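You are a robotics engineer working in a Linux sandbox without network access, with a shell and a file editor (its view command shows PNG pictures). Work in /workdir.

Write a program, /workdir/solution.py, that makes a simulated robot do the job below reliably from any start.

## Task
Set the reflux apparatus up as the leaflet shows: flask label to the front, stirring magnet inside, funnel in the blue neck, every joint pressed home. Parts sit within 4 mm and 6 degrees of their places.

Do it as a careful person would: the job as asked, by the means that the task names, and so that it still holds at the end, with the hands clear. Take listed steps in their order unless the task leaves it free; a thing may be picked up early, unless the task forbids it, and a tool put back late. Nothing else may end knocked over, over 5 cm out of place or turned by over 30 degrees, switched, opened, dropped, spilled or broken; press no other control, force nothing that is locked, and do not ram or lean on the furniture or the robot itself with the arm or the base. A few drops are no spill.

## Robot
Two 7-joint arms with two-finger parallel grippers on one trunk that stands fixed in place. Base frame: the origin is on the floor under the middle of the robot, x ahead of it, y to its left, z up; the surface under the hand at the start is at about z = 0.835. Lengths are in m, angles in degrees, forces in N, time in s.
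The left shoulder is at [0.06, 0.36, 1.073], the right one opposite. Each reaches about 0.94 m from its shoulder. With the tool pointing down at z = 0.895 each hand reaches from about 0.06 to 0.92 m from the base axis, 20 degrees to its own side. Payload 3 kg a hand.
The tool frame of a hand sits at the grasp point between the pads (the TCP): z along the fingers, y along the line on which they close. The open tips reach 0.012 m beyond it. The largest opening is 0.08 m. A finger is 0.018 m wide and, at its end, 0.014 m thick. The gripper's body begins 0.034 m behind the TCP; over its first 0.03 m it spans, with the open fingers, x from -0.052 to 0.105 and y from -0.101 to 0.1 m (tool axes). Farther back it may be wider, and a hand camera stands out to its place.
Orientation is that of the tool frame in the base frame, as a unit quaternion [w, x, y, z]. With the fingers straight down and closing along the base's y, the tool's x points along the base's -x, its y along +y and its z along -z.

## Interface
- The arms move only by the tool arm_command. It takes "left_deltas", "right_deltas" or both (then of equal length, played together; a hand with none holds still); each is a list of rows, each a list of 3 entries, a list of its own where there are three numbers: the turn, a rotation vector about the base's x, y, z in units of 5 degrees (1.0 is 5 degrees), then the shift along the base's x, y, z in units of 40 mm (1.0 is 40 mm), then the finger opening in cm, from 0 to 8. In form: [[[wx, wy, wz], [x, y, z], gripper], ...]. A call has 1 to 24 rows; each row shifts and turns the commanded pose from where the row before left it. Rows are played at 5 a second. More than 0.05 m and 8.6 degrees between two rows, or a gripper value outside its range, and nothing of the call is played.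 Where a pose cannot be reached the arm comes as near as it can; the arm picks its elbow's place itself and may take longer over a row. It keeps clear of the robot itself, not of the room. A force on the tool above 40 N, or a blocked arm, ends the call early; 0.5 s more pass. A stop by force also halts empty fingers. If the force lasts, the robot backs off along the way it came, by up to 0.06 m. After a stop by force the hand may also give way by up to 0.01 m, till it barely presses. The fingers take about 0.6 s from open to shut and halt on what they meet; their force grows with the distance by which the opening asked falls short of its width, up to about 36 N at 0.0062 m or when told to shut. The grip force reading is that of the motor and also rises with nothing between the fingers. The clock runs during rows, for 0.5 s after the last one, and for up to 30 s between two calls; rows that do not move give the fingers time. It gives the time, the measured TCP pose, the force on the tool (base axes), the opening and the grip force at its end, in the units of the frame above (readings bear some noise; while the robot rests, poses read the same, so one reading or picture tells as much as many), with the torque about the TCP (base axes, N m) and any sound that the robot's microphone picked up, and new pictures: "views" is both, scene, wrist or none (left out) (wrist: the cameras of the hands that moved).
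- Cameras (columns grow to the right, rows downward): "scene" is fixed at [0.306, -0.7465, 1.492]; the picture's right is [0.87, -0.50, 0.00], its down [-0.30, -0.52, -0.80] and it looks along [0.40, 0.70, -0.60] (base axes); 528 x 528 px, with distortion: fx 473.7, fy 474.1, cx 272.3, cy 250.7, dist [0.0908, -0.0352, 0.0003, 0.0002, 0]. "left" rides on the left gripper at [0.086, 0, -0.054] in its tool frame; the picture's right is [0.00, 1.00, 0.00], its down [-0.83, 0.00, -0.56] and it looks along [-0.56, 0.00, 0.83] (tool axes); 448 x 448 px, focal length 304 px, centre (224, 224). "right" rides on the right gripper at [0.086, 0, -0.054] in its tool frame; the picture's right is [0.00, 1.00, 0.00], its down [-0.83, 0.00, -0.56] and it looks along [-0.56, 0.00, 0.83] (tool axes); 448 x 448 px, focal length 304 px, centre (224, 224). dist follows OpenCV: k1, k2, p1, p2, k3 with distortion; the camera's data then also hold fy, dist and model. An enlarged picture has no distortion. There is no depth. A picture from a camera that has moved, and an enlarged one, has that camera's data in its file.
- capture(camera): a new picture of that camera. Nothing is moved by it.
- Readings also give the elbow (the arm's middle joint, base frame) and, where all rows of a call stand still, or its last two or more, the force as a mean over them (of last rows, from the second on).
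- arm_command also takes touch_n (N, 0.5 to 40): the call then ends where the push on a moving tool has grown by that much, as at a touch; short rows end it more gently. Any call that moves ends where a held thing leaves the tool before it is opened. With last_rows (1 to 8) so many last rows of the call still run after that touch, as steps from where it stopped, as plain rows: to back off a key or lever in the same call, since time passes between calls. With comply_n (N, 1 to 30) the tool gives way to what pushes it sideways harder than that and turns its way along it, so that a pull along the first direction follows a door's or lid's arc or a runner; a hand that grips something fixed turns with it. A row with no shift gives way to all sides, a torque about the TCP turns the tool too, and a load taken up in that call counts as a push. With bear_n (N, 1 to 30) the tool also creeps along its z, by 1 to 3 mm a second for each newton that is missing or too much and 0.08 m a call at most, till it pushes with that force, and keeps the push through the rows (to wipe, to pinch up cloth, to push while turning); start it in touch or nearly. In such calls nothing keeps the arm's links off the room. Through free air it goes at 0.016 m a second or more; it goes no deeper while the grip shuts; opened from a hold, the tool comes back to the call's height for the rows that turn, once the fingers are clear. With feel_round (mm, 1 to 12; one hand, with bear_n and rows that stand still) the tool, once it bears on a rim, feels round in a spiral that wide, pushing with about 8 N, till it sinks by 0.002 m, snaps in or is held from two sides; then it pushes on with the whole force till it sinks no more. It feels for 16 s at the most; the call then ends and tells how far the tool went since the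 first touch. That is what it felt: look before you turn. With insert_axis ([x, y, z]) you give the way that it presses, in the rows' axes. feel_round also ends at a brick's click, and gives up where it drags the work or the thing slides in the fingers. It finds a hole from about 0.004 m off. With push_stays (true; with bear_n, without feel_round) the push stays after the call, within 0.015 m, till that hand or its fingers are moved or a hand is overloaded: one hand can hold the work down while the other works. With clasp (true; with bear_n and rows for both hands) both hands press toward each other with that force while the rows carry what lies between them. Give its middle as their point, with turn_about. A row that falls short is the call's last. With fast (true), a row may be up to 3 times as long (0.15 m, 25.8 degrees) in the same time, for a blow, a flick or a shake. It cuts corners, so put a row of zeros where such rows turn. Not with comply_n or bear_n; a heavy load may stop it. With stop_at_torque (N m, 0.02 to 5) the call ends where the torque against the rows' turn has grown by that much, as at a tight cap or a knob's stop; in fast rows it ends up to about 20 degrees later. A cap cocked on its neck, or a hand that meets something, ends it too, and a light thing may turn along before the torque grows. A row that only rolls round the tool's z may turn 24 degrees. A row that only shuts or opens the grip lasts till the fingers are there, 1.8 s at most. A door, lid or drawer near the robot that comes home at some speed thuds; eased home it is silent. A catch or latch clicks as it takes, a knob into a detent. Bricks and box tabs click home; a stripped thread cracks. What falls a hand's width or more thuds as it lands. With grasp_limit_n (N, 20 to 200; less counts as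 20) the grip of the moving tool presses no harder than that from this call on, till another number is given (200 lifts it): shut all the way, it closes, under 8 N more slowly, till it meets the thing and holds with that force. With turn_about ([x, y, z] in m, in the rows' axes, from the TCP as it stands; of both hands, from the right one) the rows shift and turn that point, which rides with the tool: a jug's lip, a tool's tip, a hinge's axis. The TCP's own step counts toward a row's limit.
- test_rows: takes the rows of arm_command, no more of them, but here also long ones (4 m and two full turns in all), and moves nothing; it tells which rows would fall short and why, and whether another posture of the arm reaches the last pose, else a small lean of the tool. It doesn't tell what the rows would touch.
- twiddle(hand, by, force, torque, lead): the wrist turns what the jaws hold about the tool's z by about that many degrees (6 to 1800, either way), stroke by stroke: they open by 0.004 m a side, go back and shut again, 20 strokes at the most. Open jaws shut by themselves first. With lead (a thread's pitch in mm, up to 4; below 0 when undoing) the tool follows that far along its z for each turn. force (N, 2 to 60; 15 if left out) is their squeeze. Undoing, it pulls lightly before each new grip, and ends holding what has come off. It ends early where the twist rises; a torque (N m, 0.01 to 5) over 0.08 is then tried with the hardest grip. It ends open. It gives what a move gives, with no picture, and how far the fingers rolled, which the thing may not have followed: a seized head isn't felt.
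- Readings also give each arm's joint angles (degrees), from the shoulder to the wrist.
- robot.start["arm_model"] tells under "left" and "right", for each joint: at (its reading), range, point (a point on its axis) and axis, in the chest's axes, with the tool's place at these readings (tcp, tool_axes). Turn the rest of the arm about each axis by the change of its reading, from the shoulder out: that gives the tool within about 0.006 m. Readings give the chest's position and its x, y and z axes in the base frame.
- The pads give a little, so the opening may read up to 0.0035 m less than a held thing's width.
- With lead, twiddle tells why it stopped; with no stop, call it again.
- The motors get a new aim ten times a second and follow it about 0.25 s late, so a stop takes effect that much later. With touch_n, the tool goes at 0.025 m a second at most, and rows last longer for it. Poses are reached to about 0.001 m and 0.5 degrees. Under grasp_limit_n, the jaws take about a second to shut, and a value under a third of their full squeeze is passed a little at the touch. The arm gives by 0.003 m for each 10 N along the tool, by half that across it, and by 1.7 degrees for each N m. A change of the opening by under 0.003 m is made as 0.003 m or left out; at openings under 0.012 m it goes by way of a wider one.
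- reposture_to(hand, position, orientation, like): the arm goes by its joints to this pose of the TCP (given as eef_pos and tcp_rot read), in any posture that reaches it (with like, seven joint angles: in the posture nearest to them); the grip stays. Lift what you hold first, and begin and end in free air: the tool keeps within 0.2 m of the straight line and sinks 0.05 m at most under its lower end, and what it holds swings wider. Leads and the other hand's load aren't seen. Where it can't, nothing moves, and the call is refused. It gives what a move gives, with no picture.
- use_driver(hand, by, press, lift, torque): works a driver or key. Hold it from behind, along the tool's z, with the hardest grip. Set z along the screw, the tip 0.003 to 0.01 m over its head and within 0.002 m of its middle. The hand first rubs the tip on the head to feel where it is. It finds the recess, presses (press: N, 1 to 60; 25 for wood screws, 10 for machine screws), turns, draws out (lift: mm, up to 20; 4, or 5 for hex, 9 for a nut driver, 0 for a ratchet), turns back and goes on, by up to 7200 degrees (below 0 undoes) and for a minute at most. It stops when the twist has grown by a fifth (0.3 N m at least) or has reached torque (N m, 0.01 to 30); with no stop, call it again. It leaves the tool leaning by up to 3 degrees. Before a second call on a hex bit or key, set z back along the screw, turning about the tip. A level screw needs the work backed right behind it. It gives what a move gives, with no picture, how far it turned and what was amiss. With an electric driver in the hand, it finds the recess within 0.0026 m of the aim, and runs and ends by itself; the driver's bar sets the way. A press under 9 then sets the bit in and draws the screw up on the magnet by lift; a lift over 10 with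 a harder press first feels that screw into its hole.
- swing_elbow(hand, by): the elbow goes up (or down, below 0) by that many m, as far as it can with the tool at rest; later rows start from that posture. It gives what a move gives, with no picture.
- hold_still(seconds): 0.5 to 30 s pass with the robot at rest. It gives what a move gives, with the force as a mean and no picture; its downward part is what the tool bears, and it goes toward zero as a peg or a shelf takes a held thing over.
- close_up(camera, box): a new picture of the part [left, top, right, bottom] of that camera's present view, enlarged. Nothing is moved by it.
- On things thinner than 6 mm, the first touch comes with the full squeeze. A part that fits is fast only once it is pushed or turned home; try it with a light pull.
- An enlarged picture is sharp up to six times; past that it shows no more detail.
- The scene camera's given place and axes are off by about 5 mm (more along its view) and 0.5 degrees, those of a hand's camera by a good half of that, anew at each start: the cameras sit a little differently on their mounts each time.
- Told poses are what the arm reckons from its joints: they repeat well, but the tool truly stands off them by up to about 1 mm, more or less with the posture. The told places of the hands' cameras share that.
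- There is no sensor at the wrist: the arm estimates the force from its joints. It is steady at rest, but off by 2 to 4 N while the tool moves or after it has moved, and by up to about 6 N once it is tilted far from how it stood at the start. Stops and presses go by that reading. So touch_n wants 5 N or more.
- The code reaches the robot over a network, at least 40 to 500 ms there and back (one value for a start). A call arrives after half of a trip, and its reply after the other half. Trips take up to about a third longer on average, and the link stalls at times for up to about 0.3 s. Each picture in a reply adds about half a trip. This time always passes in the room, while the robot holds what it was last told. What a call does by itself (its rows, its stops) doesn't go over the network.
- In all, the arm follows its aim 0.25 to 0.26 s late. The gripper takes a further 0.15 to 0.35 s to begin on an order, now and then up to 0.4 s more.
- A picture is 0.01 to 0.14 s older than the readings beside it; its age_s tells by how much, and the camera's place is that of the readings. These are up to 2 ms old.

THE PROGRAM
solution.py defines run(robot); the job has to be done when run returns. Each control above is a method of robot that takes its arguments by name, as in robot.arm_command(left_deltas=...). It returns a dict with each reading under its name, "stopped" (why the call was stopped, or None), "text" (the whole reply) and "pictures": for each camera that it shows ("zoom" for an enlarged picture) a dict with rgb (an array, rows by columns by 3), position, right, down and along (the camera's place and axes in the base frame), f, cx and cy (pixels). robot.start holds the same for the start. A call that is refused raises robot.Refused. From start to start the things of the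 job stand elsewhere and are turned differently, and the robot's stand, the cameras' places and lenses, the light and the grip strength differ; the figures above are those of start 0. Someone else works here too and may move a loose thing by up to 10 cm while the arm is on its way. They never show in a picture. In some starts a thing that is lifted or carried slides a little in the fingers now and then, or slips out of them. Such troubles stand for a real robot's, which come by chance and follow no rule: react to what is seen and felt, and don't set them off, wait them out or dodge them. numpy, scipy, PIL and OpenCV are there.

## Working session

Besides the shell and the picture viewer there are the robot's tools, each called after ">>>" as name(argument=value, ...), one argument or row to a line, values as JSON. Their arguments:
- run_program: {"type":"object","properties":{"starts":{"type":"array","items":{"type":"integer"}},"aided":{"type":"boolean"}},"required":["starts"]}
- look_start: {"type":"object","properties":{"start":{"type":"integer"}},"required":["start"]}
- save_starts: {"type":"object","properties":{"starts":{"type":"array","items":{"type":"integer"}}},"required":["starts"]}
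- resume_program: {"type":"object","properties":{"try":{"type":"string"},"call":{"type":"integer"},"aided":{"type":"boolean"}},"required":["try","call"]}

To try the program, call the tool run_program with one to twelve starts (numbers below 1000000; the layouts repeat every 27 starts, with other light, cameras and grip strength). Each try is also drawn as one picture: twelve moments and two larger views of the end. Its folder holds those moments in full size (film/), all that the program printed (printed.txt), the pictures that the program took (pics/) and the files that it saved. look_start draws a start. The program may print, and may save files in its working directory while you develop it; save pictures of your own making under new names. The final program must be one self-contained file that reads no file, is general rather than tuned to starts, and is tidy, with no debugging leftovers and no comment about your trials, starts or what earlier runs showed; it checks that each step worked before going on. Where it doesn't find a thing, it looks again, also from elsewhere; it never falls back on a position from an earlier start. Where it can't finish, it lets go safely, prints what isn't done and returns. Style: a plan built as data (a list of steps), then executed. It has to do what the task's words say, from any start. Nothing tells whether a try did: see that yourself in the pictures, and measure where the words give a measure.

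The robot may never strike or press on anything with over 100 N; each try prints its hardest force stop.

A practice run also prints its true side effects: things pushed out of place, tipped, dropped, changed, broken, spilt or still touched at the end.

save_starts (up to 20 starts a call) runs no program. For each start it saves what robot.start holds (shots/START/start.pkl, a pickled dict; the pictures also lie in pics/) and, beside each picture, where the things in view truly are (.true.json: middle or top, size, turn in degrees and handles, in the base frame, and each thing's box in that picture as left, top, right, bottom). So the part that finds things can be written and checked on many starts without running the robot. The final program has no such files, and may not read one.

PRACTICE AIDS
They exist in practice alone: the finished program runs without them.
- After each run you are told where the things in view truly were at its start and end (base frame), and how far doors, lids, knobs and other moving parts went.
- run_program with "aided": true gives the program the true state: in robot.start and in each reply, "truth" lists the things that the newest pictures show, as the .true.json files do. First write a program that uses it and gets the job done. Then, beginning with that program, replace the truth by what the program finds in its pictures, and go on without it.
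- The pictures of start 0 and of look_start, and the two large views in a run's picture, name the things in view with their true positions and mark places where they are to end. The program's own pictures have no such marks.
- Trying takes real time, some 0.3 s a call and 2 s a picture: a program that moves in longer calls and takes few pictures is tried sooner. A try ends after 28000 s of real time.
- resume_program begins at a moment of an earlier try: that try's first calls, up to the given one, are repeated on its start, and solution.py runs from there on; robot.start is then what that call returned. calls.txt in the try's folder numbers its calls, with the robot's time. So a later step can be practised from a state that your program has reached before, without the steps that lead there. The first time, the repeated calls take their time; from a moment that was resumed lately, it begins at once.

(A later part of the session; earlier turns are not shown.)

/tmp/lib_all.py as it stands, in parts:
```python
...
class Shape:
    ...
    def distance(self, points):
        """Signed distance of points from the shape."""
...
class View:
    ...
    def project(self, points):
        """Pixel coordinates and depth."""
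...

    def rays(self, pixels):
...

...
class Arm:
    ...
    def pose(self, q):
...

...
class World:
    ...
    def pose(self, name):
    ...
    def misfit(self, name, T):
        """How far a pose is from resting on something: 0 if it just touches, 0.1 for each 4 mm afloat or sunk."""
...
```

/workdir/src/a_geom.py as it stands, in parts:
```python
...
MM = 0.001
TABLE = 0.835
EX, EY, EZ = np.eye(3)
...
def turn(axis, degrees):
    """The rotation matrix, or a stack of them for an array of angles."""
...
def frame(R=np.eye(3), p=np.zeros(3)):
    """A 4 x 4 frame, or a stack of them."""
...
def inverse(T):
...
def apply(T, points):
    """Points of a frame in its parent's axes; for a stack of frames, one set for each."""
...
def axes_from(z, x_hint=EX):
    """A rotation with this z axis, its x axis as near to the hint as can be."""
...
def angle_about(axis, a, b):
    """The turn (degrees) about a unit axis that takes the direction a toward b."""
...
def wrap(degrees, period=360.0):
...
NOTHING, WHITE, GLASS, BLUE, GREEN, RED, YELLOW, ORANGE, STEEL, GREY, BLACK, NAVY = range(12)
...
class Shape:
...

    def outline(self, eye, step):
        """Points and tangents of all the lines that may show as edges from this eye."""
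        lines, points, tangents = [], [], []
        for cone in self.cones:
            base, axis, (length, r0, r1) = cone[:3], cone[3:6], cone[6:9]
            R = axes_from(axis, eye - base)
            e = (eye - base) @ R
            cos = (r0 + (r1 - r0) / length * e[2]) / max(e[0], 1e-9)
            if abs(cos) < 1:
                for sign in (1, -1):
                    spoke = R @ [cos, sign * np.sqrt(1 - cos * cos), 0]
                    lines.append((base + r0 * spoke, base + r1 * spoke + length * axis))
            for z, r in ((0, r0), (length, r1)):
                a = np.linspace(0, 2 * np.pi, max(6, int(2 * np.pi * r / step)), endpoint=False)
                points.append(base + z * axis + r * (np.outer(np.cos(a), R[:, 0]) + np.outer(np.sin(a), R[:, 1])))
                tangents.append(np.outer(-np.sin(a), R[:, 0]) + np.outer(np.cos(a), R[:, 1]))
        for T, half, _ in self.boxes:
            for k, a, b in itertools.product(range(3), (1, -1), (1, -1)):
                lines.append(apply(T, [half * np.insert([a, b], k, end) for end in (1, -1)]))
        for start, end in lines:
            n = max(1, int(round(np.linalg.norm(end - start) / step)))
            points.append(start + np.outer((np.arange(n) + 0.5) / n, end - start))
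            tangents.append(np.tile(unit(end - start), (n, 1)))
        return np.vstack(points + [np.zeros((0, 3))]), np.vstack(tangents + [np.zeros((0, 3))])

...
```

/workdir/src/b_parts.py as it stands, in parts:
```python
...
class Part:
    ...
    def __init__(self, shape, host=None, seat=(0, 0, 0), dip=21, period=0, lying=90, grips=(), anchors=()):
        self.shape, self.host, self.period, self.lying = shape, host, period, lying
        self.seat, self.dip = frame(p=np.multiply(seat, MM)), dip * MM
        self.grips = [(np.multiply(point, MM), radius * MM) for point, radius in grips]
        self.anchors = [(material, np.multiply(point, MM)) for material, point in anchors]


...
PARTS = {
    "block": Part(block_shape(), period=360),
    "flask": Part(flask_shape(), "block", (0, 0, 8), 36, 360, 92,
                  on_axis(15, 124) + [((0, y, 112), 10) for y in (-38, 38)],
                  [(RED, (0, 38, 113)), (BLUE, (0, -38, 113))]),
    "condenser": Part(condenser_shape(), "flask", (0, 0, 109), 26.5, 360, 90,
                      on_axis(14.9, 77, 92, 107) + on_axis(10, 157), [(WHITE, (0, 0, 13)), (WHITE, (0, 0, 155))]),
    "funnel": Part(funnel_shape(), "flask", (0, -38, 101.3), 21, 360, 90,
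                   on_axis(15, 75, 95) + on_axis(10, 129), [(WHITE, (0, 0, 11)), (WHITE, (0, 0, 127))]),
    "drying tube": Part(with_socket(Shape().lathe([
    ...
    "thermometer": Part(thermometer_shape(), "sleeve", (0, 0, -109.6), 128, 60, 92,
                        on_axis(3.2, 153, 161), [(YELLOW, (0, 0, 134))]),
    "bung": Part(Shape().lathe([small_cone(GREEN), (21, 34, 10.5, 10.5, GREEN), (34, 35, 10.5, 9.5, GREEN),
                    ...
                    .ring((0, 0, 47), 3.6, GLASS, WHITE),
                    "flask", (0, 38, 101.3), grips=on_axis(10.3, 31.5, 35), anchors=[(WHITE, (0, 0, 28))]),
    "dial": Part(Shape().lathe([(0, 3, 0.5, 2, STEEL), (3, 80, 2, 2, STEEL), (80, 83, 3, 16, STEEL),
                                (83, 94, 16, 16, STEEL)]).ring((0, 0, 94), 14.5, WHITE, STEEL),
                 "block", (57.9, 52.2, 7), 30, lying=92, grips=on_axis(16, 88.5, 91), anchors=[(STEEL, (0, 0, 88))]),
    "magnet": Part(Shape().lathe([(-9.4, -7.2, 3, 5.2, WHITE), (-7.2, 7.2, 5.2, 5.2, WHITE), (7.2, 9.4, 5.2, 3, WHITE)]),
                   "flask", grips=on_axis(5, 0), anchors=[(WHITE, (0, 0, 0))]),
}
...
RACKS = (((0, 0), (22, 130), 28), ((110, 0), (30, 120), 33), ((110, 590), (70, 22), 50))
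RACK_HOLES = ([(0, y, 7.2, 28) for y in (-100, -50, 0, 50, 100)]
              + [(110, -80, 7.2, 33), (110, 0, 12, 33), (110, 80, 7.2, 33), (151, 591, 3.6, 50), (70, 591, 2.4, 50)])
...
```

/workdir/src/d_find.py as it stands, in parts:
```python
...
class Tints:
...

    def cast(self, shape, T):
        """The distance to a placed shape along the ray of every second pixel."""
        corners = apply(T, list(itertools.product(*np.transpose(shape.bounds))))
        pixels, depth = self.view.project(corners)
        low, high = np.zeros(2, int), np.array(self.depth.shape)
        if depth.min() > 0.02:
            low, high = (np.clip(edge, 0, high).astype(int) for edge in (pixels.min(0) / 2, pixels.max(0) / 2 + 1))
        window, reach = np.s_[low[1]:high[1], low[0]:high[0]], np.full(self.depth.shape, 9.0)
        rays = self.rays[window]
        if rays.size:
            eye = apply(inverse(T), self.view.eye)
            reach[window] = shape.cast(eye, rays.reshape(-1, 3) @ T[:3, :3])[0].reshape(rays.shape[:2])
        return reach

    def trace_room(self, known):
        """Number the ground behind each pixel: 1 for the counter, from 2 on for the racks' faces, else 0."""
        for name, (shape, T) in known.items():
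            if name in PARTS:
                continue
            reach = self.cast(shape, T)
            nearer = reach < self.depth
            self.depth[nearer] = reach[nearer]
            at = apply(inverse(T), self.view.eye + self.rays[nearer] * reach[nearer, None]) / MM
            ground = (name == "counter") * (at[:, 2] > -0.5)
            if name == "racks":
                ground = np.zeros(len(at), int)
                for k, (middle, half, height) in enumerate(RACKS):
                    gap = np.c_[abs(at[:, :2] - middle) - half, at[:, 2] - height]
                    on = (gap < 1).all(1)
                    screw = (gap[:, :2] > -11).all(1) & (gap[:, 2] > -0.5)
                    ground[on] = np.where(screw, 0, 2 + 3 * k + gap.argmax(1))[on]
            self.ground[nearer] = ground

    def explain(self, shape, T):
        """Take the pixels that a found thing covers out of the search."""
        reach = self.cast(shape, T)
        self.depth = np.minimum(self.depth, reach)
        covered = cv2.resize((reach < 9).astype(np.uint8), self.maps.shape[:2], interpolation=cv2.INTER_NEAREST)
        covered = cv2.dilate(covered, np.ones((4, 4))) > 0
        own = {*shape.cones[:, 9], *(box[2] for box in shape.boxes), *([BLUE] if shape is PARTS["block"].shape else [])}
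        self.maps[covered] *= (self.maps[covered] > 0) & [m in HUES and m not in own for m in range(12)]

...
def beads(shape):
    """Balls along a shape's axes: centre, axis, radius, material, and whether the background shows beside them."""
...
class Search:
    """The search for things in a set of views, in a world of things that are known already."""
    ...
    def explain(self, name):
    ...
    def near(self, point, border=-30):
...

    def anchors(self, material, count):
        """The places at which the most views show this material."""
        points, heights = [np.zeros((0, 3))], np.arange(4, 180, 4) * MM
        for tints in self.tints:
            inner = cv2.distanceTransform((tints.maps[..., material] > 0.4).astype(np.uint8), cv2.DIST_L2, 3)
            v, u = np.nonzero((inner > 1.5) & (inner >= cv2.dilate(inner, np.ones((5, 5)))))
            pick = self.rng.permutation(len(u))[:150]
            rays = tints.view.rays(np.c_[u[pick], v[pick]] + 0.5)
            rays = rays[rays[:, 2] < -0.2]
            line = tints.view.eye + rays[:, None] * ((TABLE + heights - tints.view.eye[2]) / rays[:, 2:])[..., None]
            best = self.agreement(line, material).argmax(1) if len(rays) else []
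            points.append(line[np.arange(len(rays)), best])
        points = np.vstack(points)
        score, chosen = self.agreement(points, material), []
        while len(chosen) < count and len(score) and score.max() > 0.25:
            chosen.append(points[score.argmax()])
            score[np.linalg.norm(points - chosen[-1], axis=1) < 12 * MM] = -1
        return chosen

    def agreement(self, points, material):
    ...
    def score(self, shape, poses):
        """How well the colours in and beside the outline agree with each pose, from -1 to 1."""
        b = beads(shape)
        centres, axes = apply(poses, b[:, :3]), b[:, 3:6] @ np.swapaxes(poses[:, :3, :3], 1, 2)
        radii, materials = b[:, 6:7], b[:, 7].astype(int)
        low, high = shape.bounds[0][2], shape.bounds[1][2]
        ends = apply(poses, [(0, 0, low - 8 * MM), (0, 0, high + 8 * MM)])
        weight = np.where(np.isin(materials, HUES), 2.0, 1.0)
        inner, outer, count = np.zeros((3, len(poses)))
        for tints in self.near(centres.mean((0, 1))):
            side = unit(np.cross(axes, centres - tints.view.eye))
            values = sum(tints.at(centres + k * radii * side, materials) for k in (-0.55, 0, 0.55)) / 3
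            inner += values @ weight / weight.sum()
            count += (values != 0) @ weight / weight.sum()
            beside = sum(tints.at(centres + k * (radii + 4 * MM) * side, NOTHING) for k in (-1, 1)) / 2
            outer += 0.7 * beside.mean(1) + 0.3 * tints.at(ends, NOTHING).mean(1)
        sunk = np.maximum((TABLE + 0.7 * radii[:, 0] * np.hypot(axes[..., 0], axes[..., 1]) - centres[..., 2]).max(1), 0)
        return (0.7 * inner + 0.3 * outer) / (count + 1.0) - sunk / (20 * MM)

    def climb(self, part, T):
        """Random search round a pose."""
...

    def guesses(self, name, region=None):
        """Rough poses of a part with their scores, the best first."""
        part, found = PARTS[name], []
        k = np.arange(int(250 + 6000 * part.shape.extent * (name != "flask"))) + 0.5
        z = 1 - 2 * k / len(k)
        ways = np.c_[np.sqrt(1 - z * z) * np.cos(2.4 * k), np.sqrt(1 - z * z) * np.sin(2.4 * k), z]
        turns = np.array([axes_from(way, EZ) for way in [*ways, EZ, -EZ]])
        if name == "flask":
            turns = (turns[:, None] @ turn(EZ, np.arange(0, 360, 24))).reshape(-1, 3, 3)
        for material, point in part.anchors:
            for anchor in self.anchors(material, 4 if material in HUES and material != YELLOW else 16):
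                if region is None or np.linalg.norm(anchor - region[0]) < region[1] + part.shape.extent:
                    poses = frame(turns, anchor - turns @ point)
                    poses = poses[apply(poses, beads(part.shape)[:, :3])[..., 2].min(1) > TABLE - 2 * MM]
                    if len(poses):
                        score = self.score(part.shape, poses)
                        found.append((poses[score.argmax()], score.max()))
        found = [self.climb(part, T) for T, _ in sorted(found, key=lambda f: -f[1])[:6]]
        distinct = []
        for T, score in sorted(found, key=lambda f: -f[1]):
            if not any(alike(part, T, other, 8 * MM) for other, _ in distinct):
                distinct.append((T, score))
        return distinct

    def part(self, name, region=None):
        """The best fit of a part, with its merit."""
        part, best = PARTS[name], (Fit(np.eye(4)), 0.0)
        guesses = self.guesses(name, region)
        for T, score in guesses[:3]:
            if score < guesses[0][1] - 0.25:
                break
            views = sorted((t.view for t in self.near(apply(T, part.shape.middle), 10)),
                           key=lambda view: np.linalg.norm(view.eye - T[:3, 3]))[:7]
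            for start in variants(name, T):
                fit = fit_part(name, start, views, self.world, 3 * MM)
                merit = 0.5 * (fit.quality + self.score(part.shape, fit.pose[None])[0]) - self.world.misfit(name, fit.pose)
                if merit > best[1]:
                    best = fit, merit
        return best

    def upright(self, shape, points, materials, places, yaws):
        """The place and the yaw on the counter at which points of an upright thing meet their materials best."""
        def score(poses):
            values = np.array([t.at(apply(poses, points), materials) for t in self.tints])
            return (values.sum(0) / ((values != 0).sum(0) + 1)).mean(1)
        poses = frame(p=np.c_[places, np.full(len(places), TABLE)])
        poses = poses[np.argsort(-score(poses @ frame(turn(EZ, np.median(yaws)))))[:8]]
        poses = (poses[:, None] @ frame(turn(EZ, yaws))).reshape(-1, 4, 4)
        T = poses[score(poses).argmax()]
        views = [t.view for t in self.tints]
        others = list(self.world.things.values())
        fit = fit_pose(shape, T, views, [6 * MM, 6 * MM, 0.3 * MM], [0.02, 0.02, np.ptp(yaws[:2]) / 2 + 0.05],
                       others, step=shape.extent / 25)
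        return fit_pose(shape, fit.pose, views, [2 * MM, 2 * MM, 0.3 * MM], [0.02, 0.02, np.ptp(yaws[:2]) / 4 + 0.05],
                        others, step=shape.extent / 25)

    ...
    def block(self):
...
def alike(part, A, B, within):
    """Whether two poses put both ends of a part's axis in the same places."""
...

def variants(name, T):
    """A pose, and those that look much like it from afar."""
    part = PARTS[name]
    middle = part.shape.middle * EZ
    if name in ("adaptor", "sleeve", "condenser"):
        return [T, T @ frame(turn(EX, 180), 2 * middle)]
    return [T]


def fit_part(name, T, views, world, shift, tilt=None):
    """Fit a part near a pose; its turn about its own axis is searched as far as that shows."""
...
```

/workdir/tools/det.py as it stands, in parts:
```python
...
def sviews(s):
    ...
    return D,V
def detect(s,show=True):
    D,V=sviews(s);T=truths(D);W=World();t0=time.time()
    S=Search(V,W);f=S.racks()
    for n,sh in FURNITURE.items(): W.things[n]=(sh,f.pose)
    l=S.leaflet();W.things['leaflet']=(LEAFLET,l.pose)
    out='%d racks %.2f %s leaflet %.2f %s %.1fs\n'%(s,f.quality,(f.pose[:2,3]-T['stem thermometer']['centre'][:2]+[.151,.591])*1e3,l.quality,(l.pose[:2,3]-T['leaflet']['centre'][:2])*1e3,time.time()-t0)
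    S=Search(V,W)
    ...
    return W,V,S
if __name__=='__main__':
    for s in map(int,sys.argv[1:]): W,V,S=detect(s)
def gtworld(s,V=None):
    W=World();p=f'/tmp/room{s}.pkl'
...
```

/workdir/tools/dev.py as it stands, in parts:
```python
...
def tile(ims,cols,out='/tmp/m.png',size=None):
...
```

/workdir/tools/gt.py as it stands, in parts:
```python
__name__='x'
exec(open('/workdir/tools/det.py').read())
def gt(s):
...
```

View /tmp/m.png

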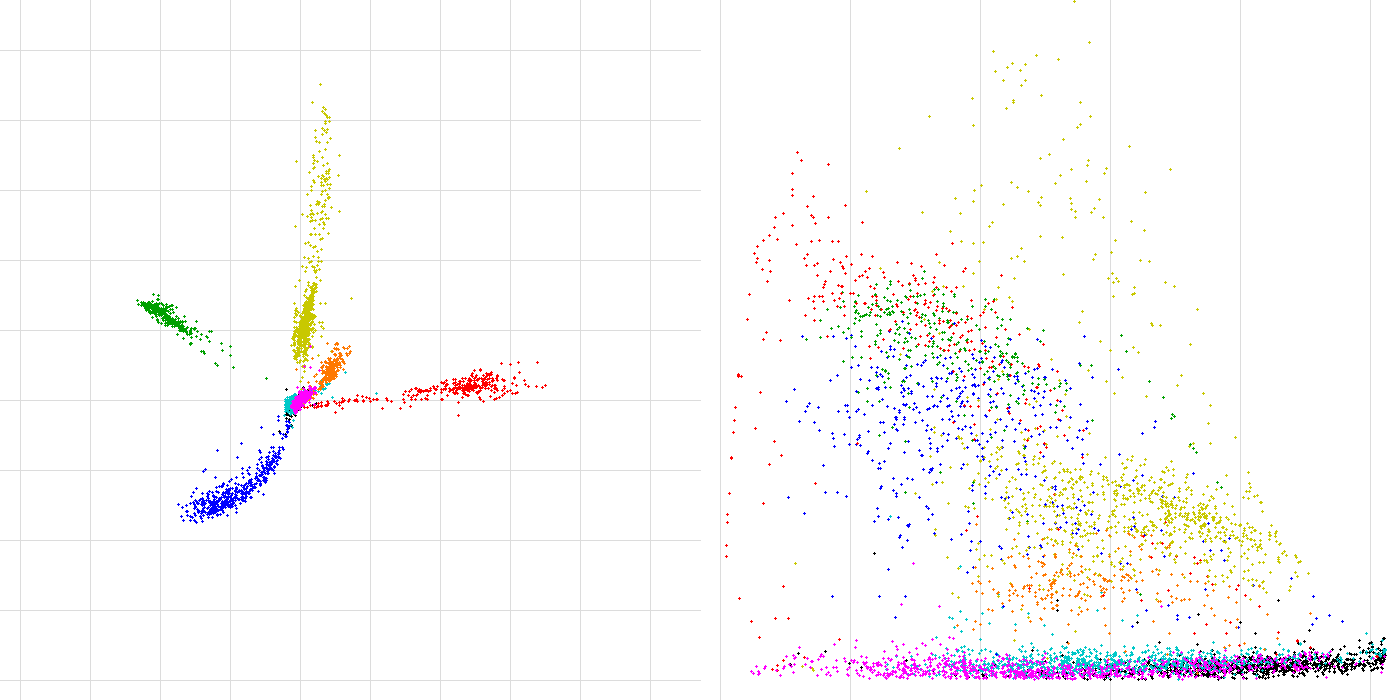

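```bash
cd /workdir && python3 - <<'E'
s=open('src/d_find.py').read()
a=s.index('HUES = ');b=s.index('    def cast(self, shape, T):')
s=s[:a]+'''# Each hue's direction (degrees) in the plane of log(r/g) and log(g/b), its tolerance, and how vivid it is at least.
HUES = {RED: (5, 16, 0.45), ORANGE: (47, 16, 0.2), YELLOW: (85, 14, 0.27), GREEN: (148, 25, 0.45), BLUE: (238, 28, 0.35)}
LIGHT = GLASS


def ramp(values, low, high):
    return np.clip((values - low) / (high - low), 0, 1)


def smooth_level(grey, mask):
    """The smooth brightness of a face, fitted past what lies on it."""
    v, u = np.nonzero(mask)
    x, y = (u - u.mean()) / 100, (v - v.mean()) / 100
    terms = np.stack([x ** i * y ** j for i in range(4) for j in range(4 - i)], 1)
    values, level = grey[mask], np.full(len(u), np.median(grey[mask]))
    for width in (25, 12, 6):
        weight = 1 / (1 + ((values - level) / width) ** 4)
        normal = (terms.T * weight) @ terms + np.diag([0.0] + [1e-3 * len(u)] * 9)
        level = terms @ np.linalg.solve(normal, terms.T @ (weight * values))
    return level


class Tints:
    """For each pixel of a view, how much it speaks for (+1) or against (-1) each material; 0 where it cannot tell."""

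    def __init__(self, view, known):
        self.view, n = view, view.size
        rgb = cv2.GaussianBlur(view.rgb.astype(np.float32), (0, 0), 0.7)
        grey = rgb.mean(2)
        plain = (np.ptp(rgb, axis=2) < 0.4 * grey) & (grey > 70) & (rgb.max(2) < 250)
        if plain.sum() > 500:
            rgb /= np.median(rgb[plain] / grey[plain, None], 0)
        red, green, blue = np.moveaxis(np.log(rgb + 12), 2, 0)
        hue, vivid = np.degrees(np.arctan2(green - blue, red - green)), np.hypot(green - blue, red - green)
        self.rays = view.rays(np.stack(np.meshgrid(*[np.arange(1, n, 2.0)] * 2), -1))
        self.depth = np.full(self.rays.shape[:2], 9.0)
        ground = cv2.resize(self.trace_room(known), (n, n), interpolation=cv2.INTER_NEAREST)
        floor = cv2.morphologyEx(cv2.blur(grey, (3, 3)), cv2.MORPH_OPEN, np.ones((n // 10,) * 2))
        light = ramp(grey - cv2.blur(np.minimum(floor, 75), (15, 15)), 22, 52)
        tells = (ground > 0) & (cv2.erode(ground, np.ones((5, 5))) == cv2.dilate(ground, np.ones((5, 5))))
        for face in np.unique(ground[tells & (ground > 1)]):
            on = tells & (ground == face)
            level = smooth_level(grey, on)
            odd = np.maximum(ramp(grey[on] - level, 5, 16), 0.7 * ramp(level - grey[on], 10, 25))
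            light[on] = np.where(level > 240, np.maximum(odd, 0.5), 0.25 + 0.75 * odd)
        self.maps = np.zeros((n, n, 12), np.float32)
        hued = np.zeros((n, n), np.float32)
        for material, (angle, tolerance, least) in HUES.items():
            like = ramp(abs(wrap(hue - angle)), 1.4 * tolerance, tolerance) * ramp(vivid, 0.7 * least, 1.1 * least)
            like *= ramp(rgb.max(2), 45, 60)
            self.maps[..., material] = np.maximum(2 * like - 1, light * 0.5 - 1) * (ground > 0)
            hued = np.maximum(hued, like)
        self.maps[..., WHITE] = self.maps[..., LIGHT] = ((2 * light - 1) * (1 - hued) - 0.3 * hued) * tells
        self.maps[..., STEEL] = cv2.dilate(self.maps[..., LIGHT], np.ones((3, 3)))
        self.maps[..., NOTHING] = (1 - 2 * np.maximum(light, hued)) * tells
        for shape, T in view.screens:
            self.explain(shape, T)

'''+s[b:]
a=s.index('    def trace_room');b=s.index('    def explain(self, shape, T)')
s=s[:a]+'''    def trace_room(self, known):
        """Number the ground behind each pixel: 1 for the counter, from 2 on for the racks' faces, else 0."""
        grounds = np.full(self.depth.shape, not known, np.uint8)
        for name, (shape, T) in known.items():
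            if name in PARTS:
                continue
            reach = self.cast(shape, T)
            nearer = reach < self.depth
            self.depth[nearer] = reach[nearer]
            at = apply(inverse(T), self.view.eye + self.rays[nearer] * reach[nearer, None]) / MM
            ground = (name == "counter") * (at[:, 2] > -0.5)
            if name == "racks":
                ground = np.zeros(len(at), int)
                for k, (middle, half, height) in enumerate(RACKS):
                    gap = np.c_[abs(at[:, :2] - middle) - half, at[:, 2] - height]
                    on = (gap < 1).all(1)
                    screw = (gap[:, :2] > -11).all(1) & (gap[:, 2] > -0.5)
                    ground[on] = np.where(screw, 0, 2 + 3 * k + gap.argmax(1))[on]
                for x, y, radius, _ in RACK_HOLES:
                    ground[np.hypot(at[:, 0] - x, at[:, 1] - y) < radius + 1] = 1
            grounds[nearer] = ground
        return grounds

'''+s[b:]
a=s.index('    def guesses(');b=s.index('    def upright(')
s=s[:a]+'''    def guesses(self, name, region=None):
        """Rough poses of a part with their scores, the best first."""
        part, found = PARTS[name], []
        b = beads(part.shape)
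        spine = b[np.unique(np.linspace(0, len(b) - 1, 7).astype(int))]
        k = np.arange(int(250 + 6000 * part.shape.extent * (name != "flask"))) + 0.5
        z = 1 - 2 * k / len(k)
        ways = np.c_[np.sqrt(1 - z * z) * np.cos(2.4 * k), np.sqrt(1 - z * z) * np.sin(2.4 * k), z]
        resting = np.array([*(turn(EZ, np.arange(0, 360, 6)) @ turn(EY, part.lying) @ EZ), EZ, -EZ])
        turns = np.array([axes_from(way, EZ) for way in [*ways, *resting]])
        bonus = np.r_[np.zeros(len(ways)), np.full(len(resting), 0.04)]
        if part.period == 360:
            rolls = turn(EZ, np.arange(0, 360, 22.5 if name == "flask" else 90))
            turns, bonus = (turns[:, None] @ rolls).reshape(-1, 3, 3), np.repeat(bonus, len(rolls))
        for material, points in part.anchors:
            bonuses = np.repeat(bonus, len(points))
            for anchor in self.anchors(material, 4 if material in HUES else 24, region):
                poses = frame(turns[:, None], anchor - points @ np.swapaxes(turns, 1, 2)).reshape(-1, 4, 4)
                centres = apply(poses, spine[:, :3])
                kept = np.flatnonzero(centres[..., 2].min(1) > TABLE)
                rough = sum(t.at(centres[kept], spine[:, 7].astype(int)).mean(1) for t in self.near(anchor))
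                kept = kept[np.argsort(-rough)[:300]] if len(kept) and np.ndim(rough) else []
                if len(kept):
                    score = self.score(part.shape, poses[kept]) + bonuses[kept]
                    for group in (bonuses[kept] > 0, bonuses[kept] == 0):
                        if group.any():
                            found.append((poses[kept][group][score[group].argmax()], score[group].max()))
        found = distinct(part, found, 6 * MM)[:8]
        return distinct(part, [self.climb(part, T) for T, _ in found], 5 * MM)

    def part(self, name, region=None):
        """The best fit of a part, with its merit."""
        part, best = PARTS[name], (Fit(np.eye(4)), 0.0)
        guesses = self.guesses(name, region)
        for T, score in guesses[:4]:
            if score < guesses[0][1] - 0.25:
                break
            views = sorted((t.view for t in self.near(apply(T, part.shape.middle), 10)),
                           key=lambda view: np.linalg.norm(view.eye - T[:3, 3]))[:7]
            for start in variants(name, T):
                fit = fit_part(name, start, views, self.world, 3 * MM)
                merit = 0.5 * (fit.quality + self.score(part.shape, fit.pose[None])[0]) - self.world.misfit(name, fit.pose)
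                if merit > best[1]:
                    best = fit, merit
        return best

'''+s[b:]
s=s.replace('''    def anchors(self, material, count):
        """The places at which the most views show this material."""''','''    def anchors(self, material, count, region):
        """The places at which the most views show this material; region is None or a centre and a radius."""''')
s=s.replace('''        points = np.vstack(points)
        score, chosen = self.agreement(points, material), []''','''        points = np.vstack(points)
        if region:
            points = points[np.linalg.norm(points - region[0], axis=1) < region[1]]
        score, chosen = self.agreement(points, material), []''')
s=s.replace("score[np.linalg.norm(points - chosen[-1], axis=1) < 12 * MM] = -1","score[np.linalg.norm(points - chosen[-1], axis=1) < (12 if material in HUES else 20) * MM] = -1")
s=s.replace("weight = np.where(np.isin(materials, HUES), 2.0, 1.0)","weight = np.where(np.isin(materials, list(HUES)), 2.0, 1.0)")
s=s.replace('''def variants(''','''def distinct(part, scored, within):
    """Scored poses, the best first, without those that are like a better one."""
    kept = []
    for T, score in sorted(scored, key=lambda pair: -pair[1]):
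        if not any(alike(part, T, other, within) for other, _ in kept):
            kept.append((T, score))
    return kept


def variants(''')
open('src/d_find.py','w').write(s)
s=open('src/b_parts.py').read()
s=s.replace("self.anchors = [(material, np.multiply(point, MM)) for material, point in anchors]","self.anchors = [(material, np.reshape(points, (-1, 3)) * MM) for material, points in anchors]")
s=s.replace("[(WHITE, (0, 0, 13)), (WHITE, (0, 0, 155))]","[(GLASS, np.outer(range(10, 160, 12), EZ))]")
s=s.replace("[(WHITE, (0, 0, 11)), (WHITE, (0, 0, 127))]","[(GLASS, np.outer(range(58, 135, 10), EZ))]")
s=s.replace("[(YELLOW, (0, 0, 134))]","[(YELLOW, np.outer(range(44, 170, 10), EZ))]")
s=s.replace("anchors=[(WHITE, (0, 0, 28))]","anchors=[(GLASS, np.outer((20, 29), EZ))]").replace("anchors=[(WHITE, (0, 0, 0))]","anchors=[(GLASS, (0, 0, 0))]")
s=s.replace("anchors=[(STEEL, (0, 0, 88))]","anchors=[(STEEL, np.outer(range(16, 92, 8), EZ))]")
open('src/b_parts.py','w').write(s)
s=open('src/a_geom.py').read()
s=s.replace("""    def outline(self, eye, step):""","""    def outline(self, eye, step):""")
open('src/a_geom.py','w').write(s)
s=open('tools/det.py').read()
a=s.index('def detect');b=s.index("if __name__")
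gtw=s[s.index('def gtworld'):]
s=s[:a]+gtw+'''def perr(n,P,G):
    part=PARTS[n];ends=np.array(part.shape.bounds)*EZ
    e=np.linalg.norm(apply(P,ends)-apply(G,ends),axis=1).max()*1e3
    if n=='magnet': e=min(e,np.linalg.norm(apply(P,ends[::-1])-apply(G,ends),axis=1).max()*1e3)
    r=abs(wrap(angle_about(G[:3,2],G[:3,0],P[:3,0]),part.period)) if part.period else 0
    return e,r
def detect(s,only=None):
    D,V=sviews(s);W,G=gtworld(s,V);t0=time.time();out='%d'%s
    S=Search(V,W)
    for n in PARTS:
        t1=time.time()
        if only and n not in only: W.put(n,G[n]);S.explain(n);continue
        if n=='block': f=S.block();m=f.quality
        else: f,m=S.part(n)
        if m>0: W.put(n,f.pose);S.explain(n)
        e,r=perr(n,f.pose,G[n])
        out+=' %s%s q%.2f m%.2f e%.1f%s %.0fs;'%('!!' if e>4 or (r>15 and PARTS[n].period==360) else '',n[:4],f.quality,m,e,' r%.0f'%r if r>3 else '',time.time()-t1)
    print(out,flush=True)
    pickle.dump({n:T for n,(sh,T) in W.things.items()},open(f'/tmp/world{s}.pkl','wb'))
    return W,V,S
if __name__=='__main__':
    for s in sys.argv[1:]:
        if s.isdigit(): W,V,S=detect(int(s),[n for n in PARTS if n[:4] in sys.argv])
'''
open('tools/det.py','w').write(s)
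E
cat > tools/par.sh <<'E'
#!/bin/bash
# par.sh script extra-args : run on starts 0-11 in two processes
export OMP_NUM_THREADS=1 OPENBLAS_NUM_THREADS=1
f=$1; shift
python3 -W ignore $f 0 1 2 3 4 5 "$@" > /tmp/a.txt 2>&1 &
python3 -W ignore $f 6 7 8 9 10 11 "$@" > /tmp/b.txt 2>&1; wait; cat /tmp/a.txt /tmp/b.txt
E
chmod +x tools/par.sh; time tools/par.sh tools/det.py
```

```text
0 bloc q0.75 m0.75 e0.6 2s; flas q0.71 m0.52 e0.4 3s; cond q0.81 m0.75 e0.5 r7 8s; !!funn q0.32 m0.23 e236.6 r16 5s; dryi q0.83 m0.56 e0.5 1s; ther q0.79 m0.68 e0.6 1s; bung q0.76 m0.72 e0.5 0s; !!stop q0.48 m0.39 e39.6 r5 1s; !!slee q0.51 m0.58 e13.7 1s; adap q0.94 m0.85 e0.9 2s; dial q0.73 m0.77 e0.5 2s; !!magn q0.56 m0.50 e15.9 1s;
1 bloc q0.79 m0.79 e1.1 2s; flas q0.75 m0.57 e0.8 2s; !!cond q0.90 m0.85 e0.7 r94 7s; funn q0.75 m0.59 e0.6 5s; dryi q0.72 m0.72 e0.6 1s; ther q0.81 m0.72 e1.3 r8 1s; bung q0.87 m0.82 e1.1 0s; stop q0.80 m0.76 e0.4 r7 1s; slee q0.82 m0.67 e1.7 1s; adap q0.96 m0.91 e0.6 1s; !!dial q0.44 m0.28 e212.9 2s; !!magn q0.51 m0.52 e15.8 1s;
2 bloc q0.76 m0.76 e0.9 2s; flas q0.79 m0.63 e1.6 3s; cond q0.73 m0.62 e0.6 8s; !!funn q0.19 m0.17 e318.1 r41 5s; dryi q0.63 m0.58 e0.3 1s; ther q0.82 m0.71 e0.6 r5 2s; bung q0.76 m0.77 e0.5 1s; !!stop q0.50 m0.47 e33.1 r18 1s; !!slee q0.60 m0.61 e6.6 1s; adap q0.94 m0.83 e1.5 2s; !!dial q0.44 m0.38 e483.4 3s; !!magn q0.59 m0.56 e10.7 1s;
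3 bloc q0.71 m0.71 e0.9 2s; flas q0.61 m0.48 e0.5 3s; cond q0.83 m0.80 e0.5 8s; funn q0.85 m0.77 e0.6 r9 7s; dryi q0.69 m0.65 e0.8 1s; ther q0.79 m0.63 e1.5 r6 1s; bung q0.78 m0.74 e0.6 1s; stop q0.79 m0.77 e1.5 r9 1s; slee q0.73 m0.65 e0.7 1s; adap q0.94 m0.86 e1.7 1s; !!dial q0.61 m0.54 e7.2 3s; !!magn q0.68 m0.58 e13.3 1s;
4 bloc q0.75 m0.75 e0.6 2s; flas q0.73 m0.57 e0.6 2s; cond q0.89 m0.83 e0.6 r5 9s; !!funn q0.52 m0.14 e157.1 r43 6s; dryi q0.69 m0.63 e0.6 1s; ther q0.80 m0.70 e0.7 1s; bung q0.79 m0.79 e0.8 0s; stop q0.81 m0.80 e0.7 r18 1s; slee q0.74 m0.61 e1.0 1s; !!adap q0.51 m0.38 e567.2 2s; dial q0.91 m0.66 e1.0 3s; magn q0.84 m0.73 e3.7 1s;
5 bloc q0.74 m0.74 e0.5 2s; flas q0.78 m0.61 e0.7 3s; cond q0.76 m0.70 e0.6 11s; !!funn q0.43 m0.17 e37.9 r159 7s; dryi q0.66 m0.66 e0.8 1s; ther q0.82 m0.72 e0.5 r3 1s; bung q0.84 m0.85 e1.3 1s; stop q0.78 m0.75 e0.7 r7 1s; !!slee q0.49 m0.56 e13.4 1s; adap q0.94 m0.91 e0.3 2s; dial q0.79 m0.79 e0.8 3s; !!magn q0.65 m0.57 e447.6 1s;
6 bloc q0.80 m0.80 e0.4 2s; flas q0.68 m0.55 e0.5 2s; cond q0.87 m0.82 e1.0 7s; !!funn q0.00 m0.00 e1131.6 r7 5s; dryi q0.65 m0.66 e0.2 1s; ther q0.75 m0.67 e0.7 r8 1s; bung q0.77 m0.77 e0.7 0s; stop q0.80 m0.77 e1.2 r9 1s; !!slee q0.57 m0.53 e11.9 1s; adap q0.95 m0.85 e0.6 2s; dial q0.70 m0.75 e0.8 2s; !!magn q0.70 m0.64 e278.6 1s;
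7 bloc q0.76 m0.76 e0.6 2s; flas q0.76 m0.61 e0.6 2s; cond q0.88 m0.82 e1.0 r5 6s; funn q0.86 m0.78 e0.5 6s; dryi q0.68 m0.70 e1.3 1s; ther q0.76 m0.67 e1.2 r8 1s; bung q0.75 m0.77 e1.0 0s; stop q0.77 m0.73 e2.2 r8 1s; slee q0.74 m0.62 e1.1 1s; adap q0.95 m0.88 e1.5 1s; dial q0.89 m0.79 e1.9 3s; !!magn q0.73 m0.63 e5.8 1s;
8 bloc q0.78 m0.78 e0.8 2s; flas q0.76 m0.54 e0.4 3s; cond q0.79 m0.77 e0.7 r4 9s; funn q0.82 m0.74 e0.9 6s; dryi q0.65 m0.63 e1.3 1s; ther q0.79 m0.70 e0.4 1s; bung q0.77 m0.73 e1.8 1s; !!stop q0.51 m0.45 e46.2 r6 1s; !!slee q0.50 m0.57 e14.8 1s; adap q0.93 m0.79 e2.3 2s; dial q0.87 m0.81 e0.6 3s; !!magn q0.55 m0.12 e50.9 1s;
9 bloc q0.77 m0.77 e0.8 2s; flas q0.76 m0.59 e0.8 2s; cond q0.89 m0.83 e0.2 r3 7s; funn q0.87 m0.78 e0.4 6s; dryi q0.70 m0.54 e0.5 1s; ther q0.83 m0.72 e0.6 1s; bung q0.83 m0.82 e1.1 0s; stop q0.73 m0.70 e0.7 r12 1s; slee q0.77 m0.64 e1.0 1s; adap q0.96 m0.87 e1.5 2s; dial q0.71 m0.75 e0.6 2s; !!magn q0.72 m0.59 e4.3 1s;
10 bloc q0.71 m0.71 e0.7 3s; flas q0.81 m0.64 e1.1 4s; cond q0.84 m0.80 e1.7 r4 7s; funn q0.84 m0.76 e0.9 r4 5s; dryi q0.67 m0.70 e0.6 1s; ther q0.83 m0.73 e0.5 1s; bung q0.81 m0.84 e2.2 0s; stop q0.74 m0.75 e1.4 r3 1s; slee q0.67 m0.58 e1.2 1s; adap q0.89 m0.80 e1.9 1s; dial q0.77 m0.77 e2.7 3s; !!magn q0.44 m0.36 e18.3 1s;
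11 bloc q0.77 m0.77 e0.9 2s; flas q0.70 m0.47 e0.6 4s; cond q0.81 m0.79 e1.2 11s; funn q0.57 m0.45 e1.6 6s; dryi q0.62 m0.68 e1.8 1s; ther q0.76 m0.67 e0.8 r5 1s; bung q0.69 m0.75 e1.5 1s; stop q0.73 m0.79 e2.2 r4 2s; slee q0.60 m0.56 e1.6 1s; adap q0.93 m0.87 e3.2 1s; dial q0.71 m0.72 e1.0 3s; !!magn q0.60 m0.59 e6.8 1s;
real	3m8.861s
user	6m7.824s
sys	0m4.107s
```

```bash
cd /workdir && cat > tools/dbg.py <<'E'
__name__='x'
exec(open('/workdir/tools/det.py').read())
def dbg(s,n):
    D,V=sviews(s);W,G=gtworld(s,V)
    for m in PARTS:
        if m==n: break
        W.put(m,G[m])
    S=Search(V,W);part=PARTS[n]
    mid=apply(G[n],part.shape.middle)
    views=sorted((t.view for t in S.near(mid,10)),key=lambda v:np.linalg.norm(v.eye-mid))[:7]
    f=fit_part(n,G[n],views,W,3*MM)
    print(s,n,'GT score %.2f q %.2f e %.1f misfit %.2f nviews %d'%(S.score(part.shape,G[n][None])[0],f.quality,perr(n,f.pose,G[n])[0],W.misfit(n,G[n]),len(views)),np.round(f.by_view,2))
    for mat,p in part.anchors:
        A=S.anchors(mat,4 if mat in HUES else 24,None)
        print('  anchors dist',np.round([part.shape.distance(apply(inverse(G[n]),a[None]))[0]*1e3 for a in A]))
    print('  guesses',[(round(perr(n,T,G[n])[0]),round(float(sc),2)) for T,sc in S.guesses(n)])
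    ims=[]
    for v in views[:5]:
        t=[t for t in S.tints if t.view is v][0]
        im=np.zeros((448,448,3),np.uint8)+60
        im[t.maps[...,NOTHING]>0.3]=0
        im[t.maps[...,LIGHT]>0.3]=(220,220,240)
        im[t.maps[...,LIGHT]<-0.3]=(0,0,0)
        for m in HUES: im[t.maps[...,m]>0.3]=COLOURS[m]
        u,d=v.project(mid);r=max(part.shape.extent*1.2,0.025)*v.f/d
        M=np.array([[75/r,0,75-u[0]*75/r],[0,75/r,75-u[1]*75/r]])
        ims+=[cv2.warpAffine(v.rgb,M,(150,150)),cv2.warpAffine(im,M,(150,150))]
    return ims+[np.zeros((150,150,3),np.uint8)]*(10-len(ims))
ims=[]
for a in sys.argv[1:]:
    s,n=a.split(':');ims+=dbg(int(s),[m for m in PARTS if m.startswith(n)][0])
tile(ims,10)
E
OMP_NUM_THREADS=1 python3 -W ignore tools/dbg.py 0:fun 6:fun 0:sto 0:sle 0:mag 5:mag 1:dial 2:dial
```

```text
0 funnel GT score 0.33 q 0.65 e 0.9 misfit 0.00 nviews 7 [0.74 0.66 0.68 0.63 0.71 0.67 0.5 ]
  anchors dist [129. 186. 363. 244. 254. 273. 194. 221. 120.  -9. 409. 387.   0. 145. 397. 502.   5.  -3.  -5. 270.  -3. 317. 258. 299.]
  guesses [(206, 0.48), (367, 0.47), (243, 0.45), (380, 0.4), (264, 0.38), (363, 0.37), (263, 0.37)]
6 funnel GT score 0.47 q 0.77 e 0.3 misfit 0.00 nviews 7 [0.86 0.75 0.83 0.71 0.78 0.72 0.79]
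  anchors dist [ 78.  31.  -6. 115. 310.  -2. 102.  -6. 310.  -5.   3. 337. 255. 233. 433. 270. 383. 362. 285.  -2. 191. 289.  -2.  -2.]
  guesses [(186, 0.66), (185, 0.54), (3, 0.48), (140, 0.37), (139, 0.36)]
0 stopper GT score 0.80 q 0.83 e 0.8 misfit 0.00 nviews 7 [0.82 0.83 0.88 0.72 0.88 0.88 0.76]
  anchors dist [-1. -3. -2. -3.]
  guesses [(5, 0.85), (31, 0.74), (33, 0.7), (35, 0.69), (38, 0.58)]
0 sleeve GT score 0.51 q 0.77 e 1.0 misfit 0.00 nviews 7 [0.81 0.71 0.78 0.76 0.78 0.8  0.77]
  anchors dist [-3. -2. -2. -4.]
  guesses [(16, 0.68), (18, 0.68), (17, 0.68), (14, 0.67), (9, 0.63), (22, 0.62)]
0 magnet GT score 0.53 q 0.62 e 0.6 misfit 0.00 nviews 7 [0.87 0.76 0.51 0.75 0.64 0.66 0.23]
  anchors dist [  0. 454. 431. 434. 460. 526. 573. 553. 592. 413. 422. 212. 386.  36. 487. 536. 437. 462. 445. 451.]
  guesses [(15, 0.6), (14, 0.59), (472, 0.49), (468, 0.48), (444, 0.47), (473, 0.45), (533, 0.44), (563, 0.39)]
5 magnet GT score 0.47 q 0.77 e 2.2 misfit 0.00 nviews 7 [0.8  0.79 0.74 0.83 0.82 0.71 0.72]
  anchors dist [ 88.  -3. 452. 431. 411. 508. 474. 431.  57. 408.  42. 110. 403.  28.]
  guesses [(98, 0.65), (103, 0.65), (421, 0.64), (437, 0.61), (458, 0.59), (411, 0.58), (4, 0.56), (4, 0.56)]
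1 dial GT score 0.65 q 0.74 e 1.5 misfit 0.00 nviews 7 [0.69 0.79 0.79 0.66 0.87 0.69 0.74]
  anchors dist [ -1. 425. 484. 541. 518. 496.   1.  -0. 160.   0. 205. 226. 294. 145. 175. 168. 127.   4. 135. 268. 468. 144. 193. 212.]
  guesses [(204, 1.13), (6, 0.71), (8, 0.71), (187, 0.7), (190, 0.67), (96, 0.6)]
2 dial GT score 0.71 q 0.77 e 3.7 misfit 0.00 nviews 7 [0.73  nan 0.9  0.73 0.78 0.89 0.69]
  anchors dist [  4.  -4.   5.  -1. 666. 736.  -1. 327. 784. 347. 318. 324. 335. 348. 337. 317. 358. 342. 373. 324. 328. 740. 351. 713.]
  guesses [(479, 1.0), (12, 0.81), (7, 0.78), (9, 0.76), (387, 0.69), (406, 0.67)]
```

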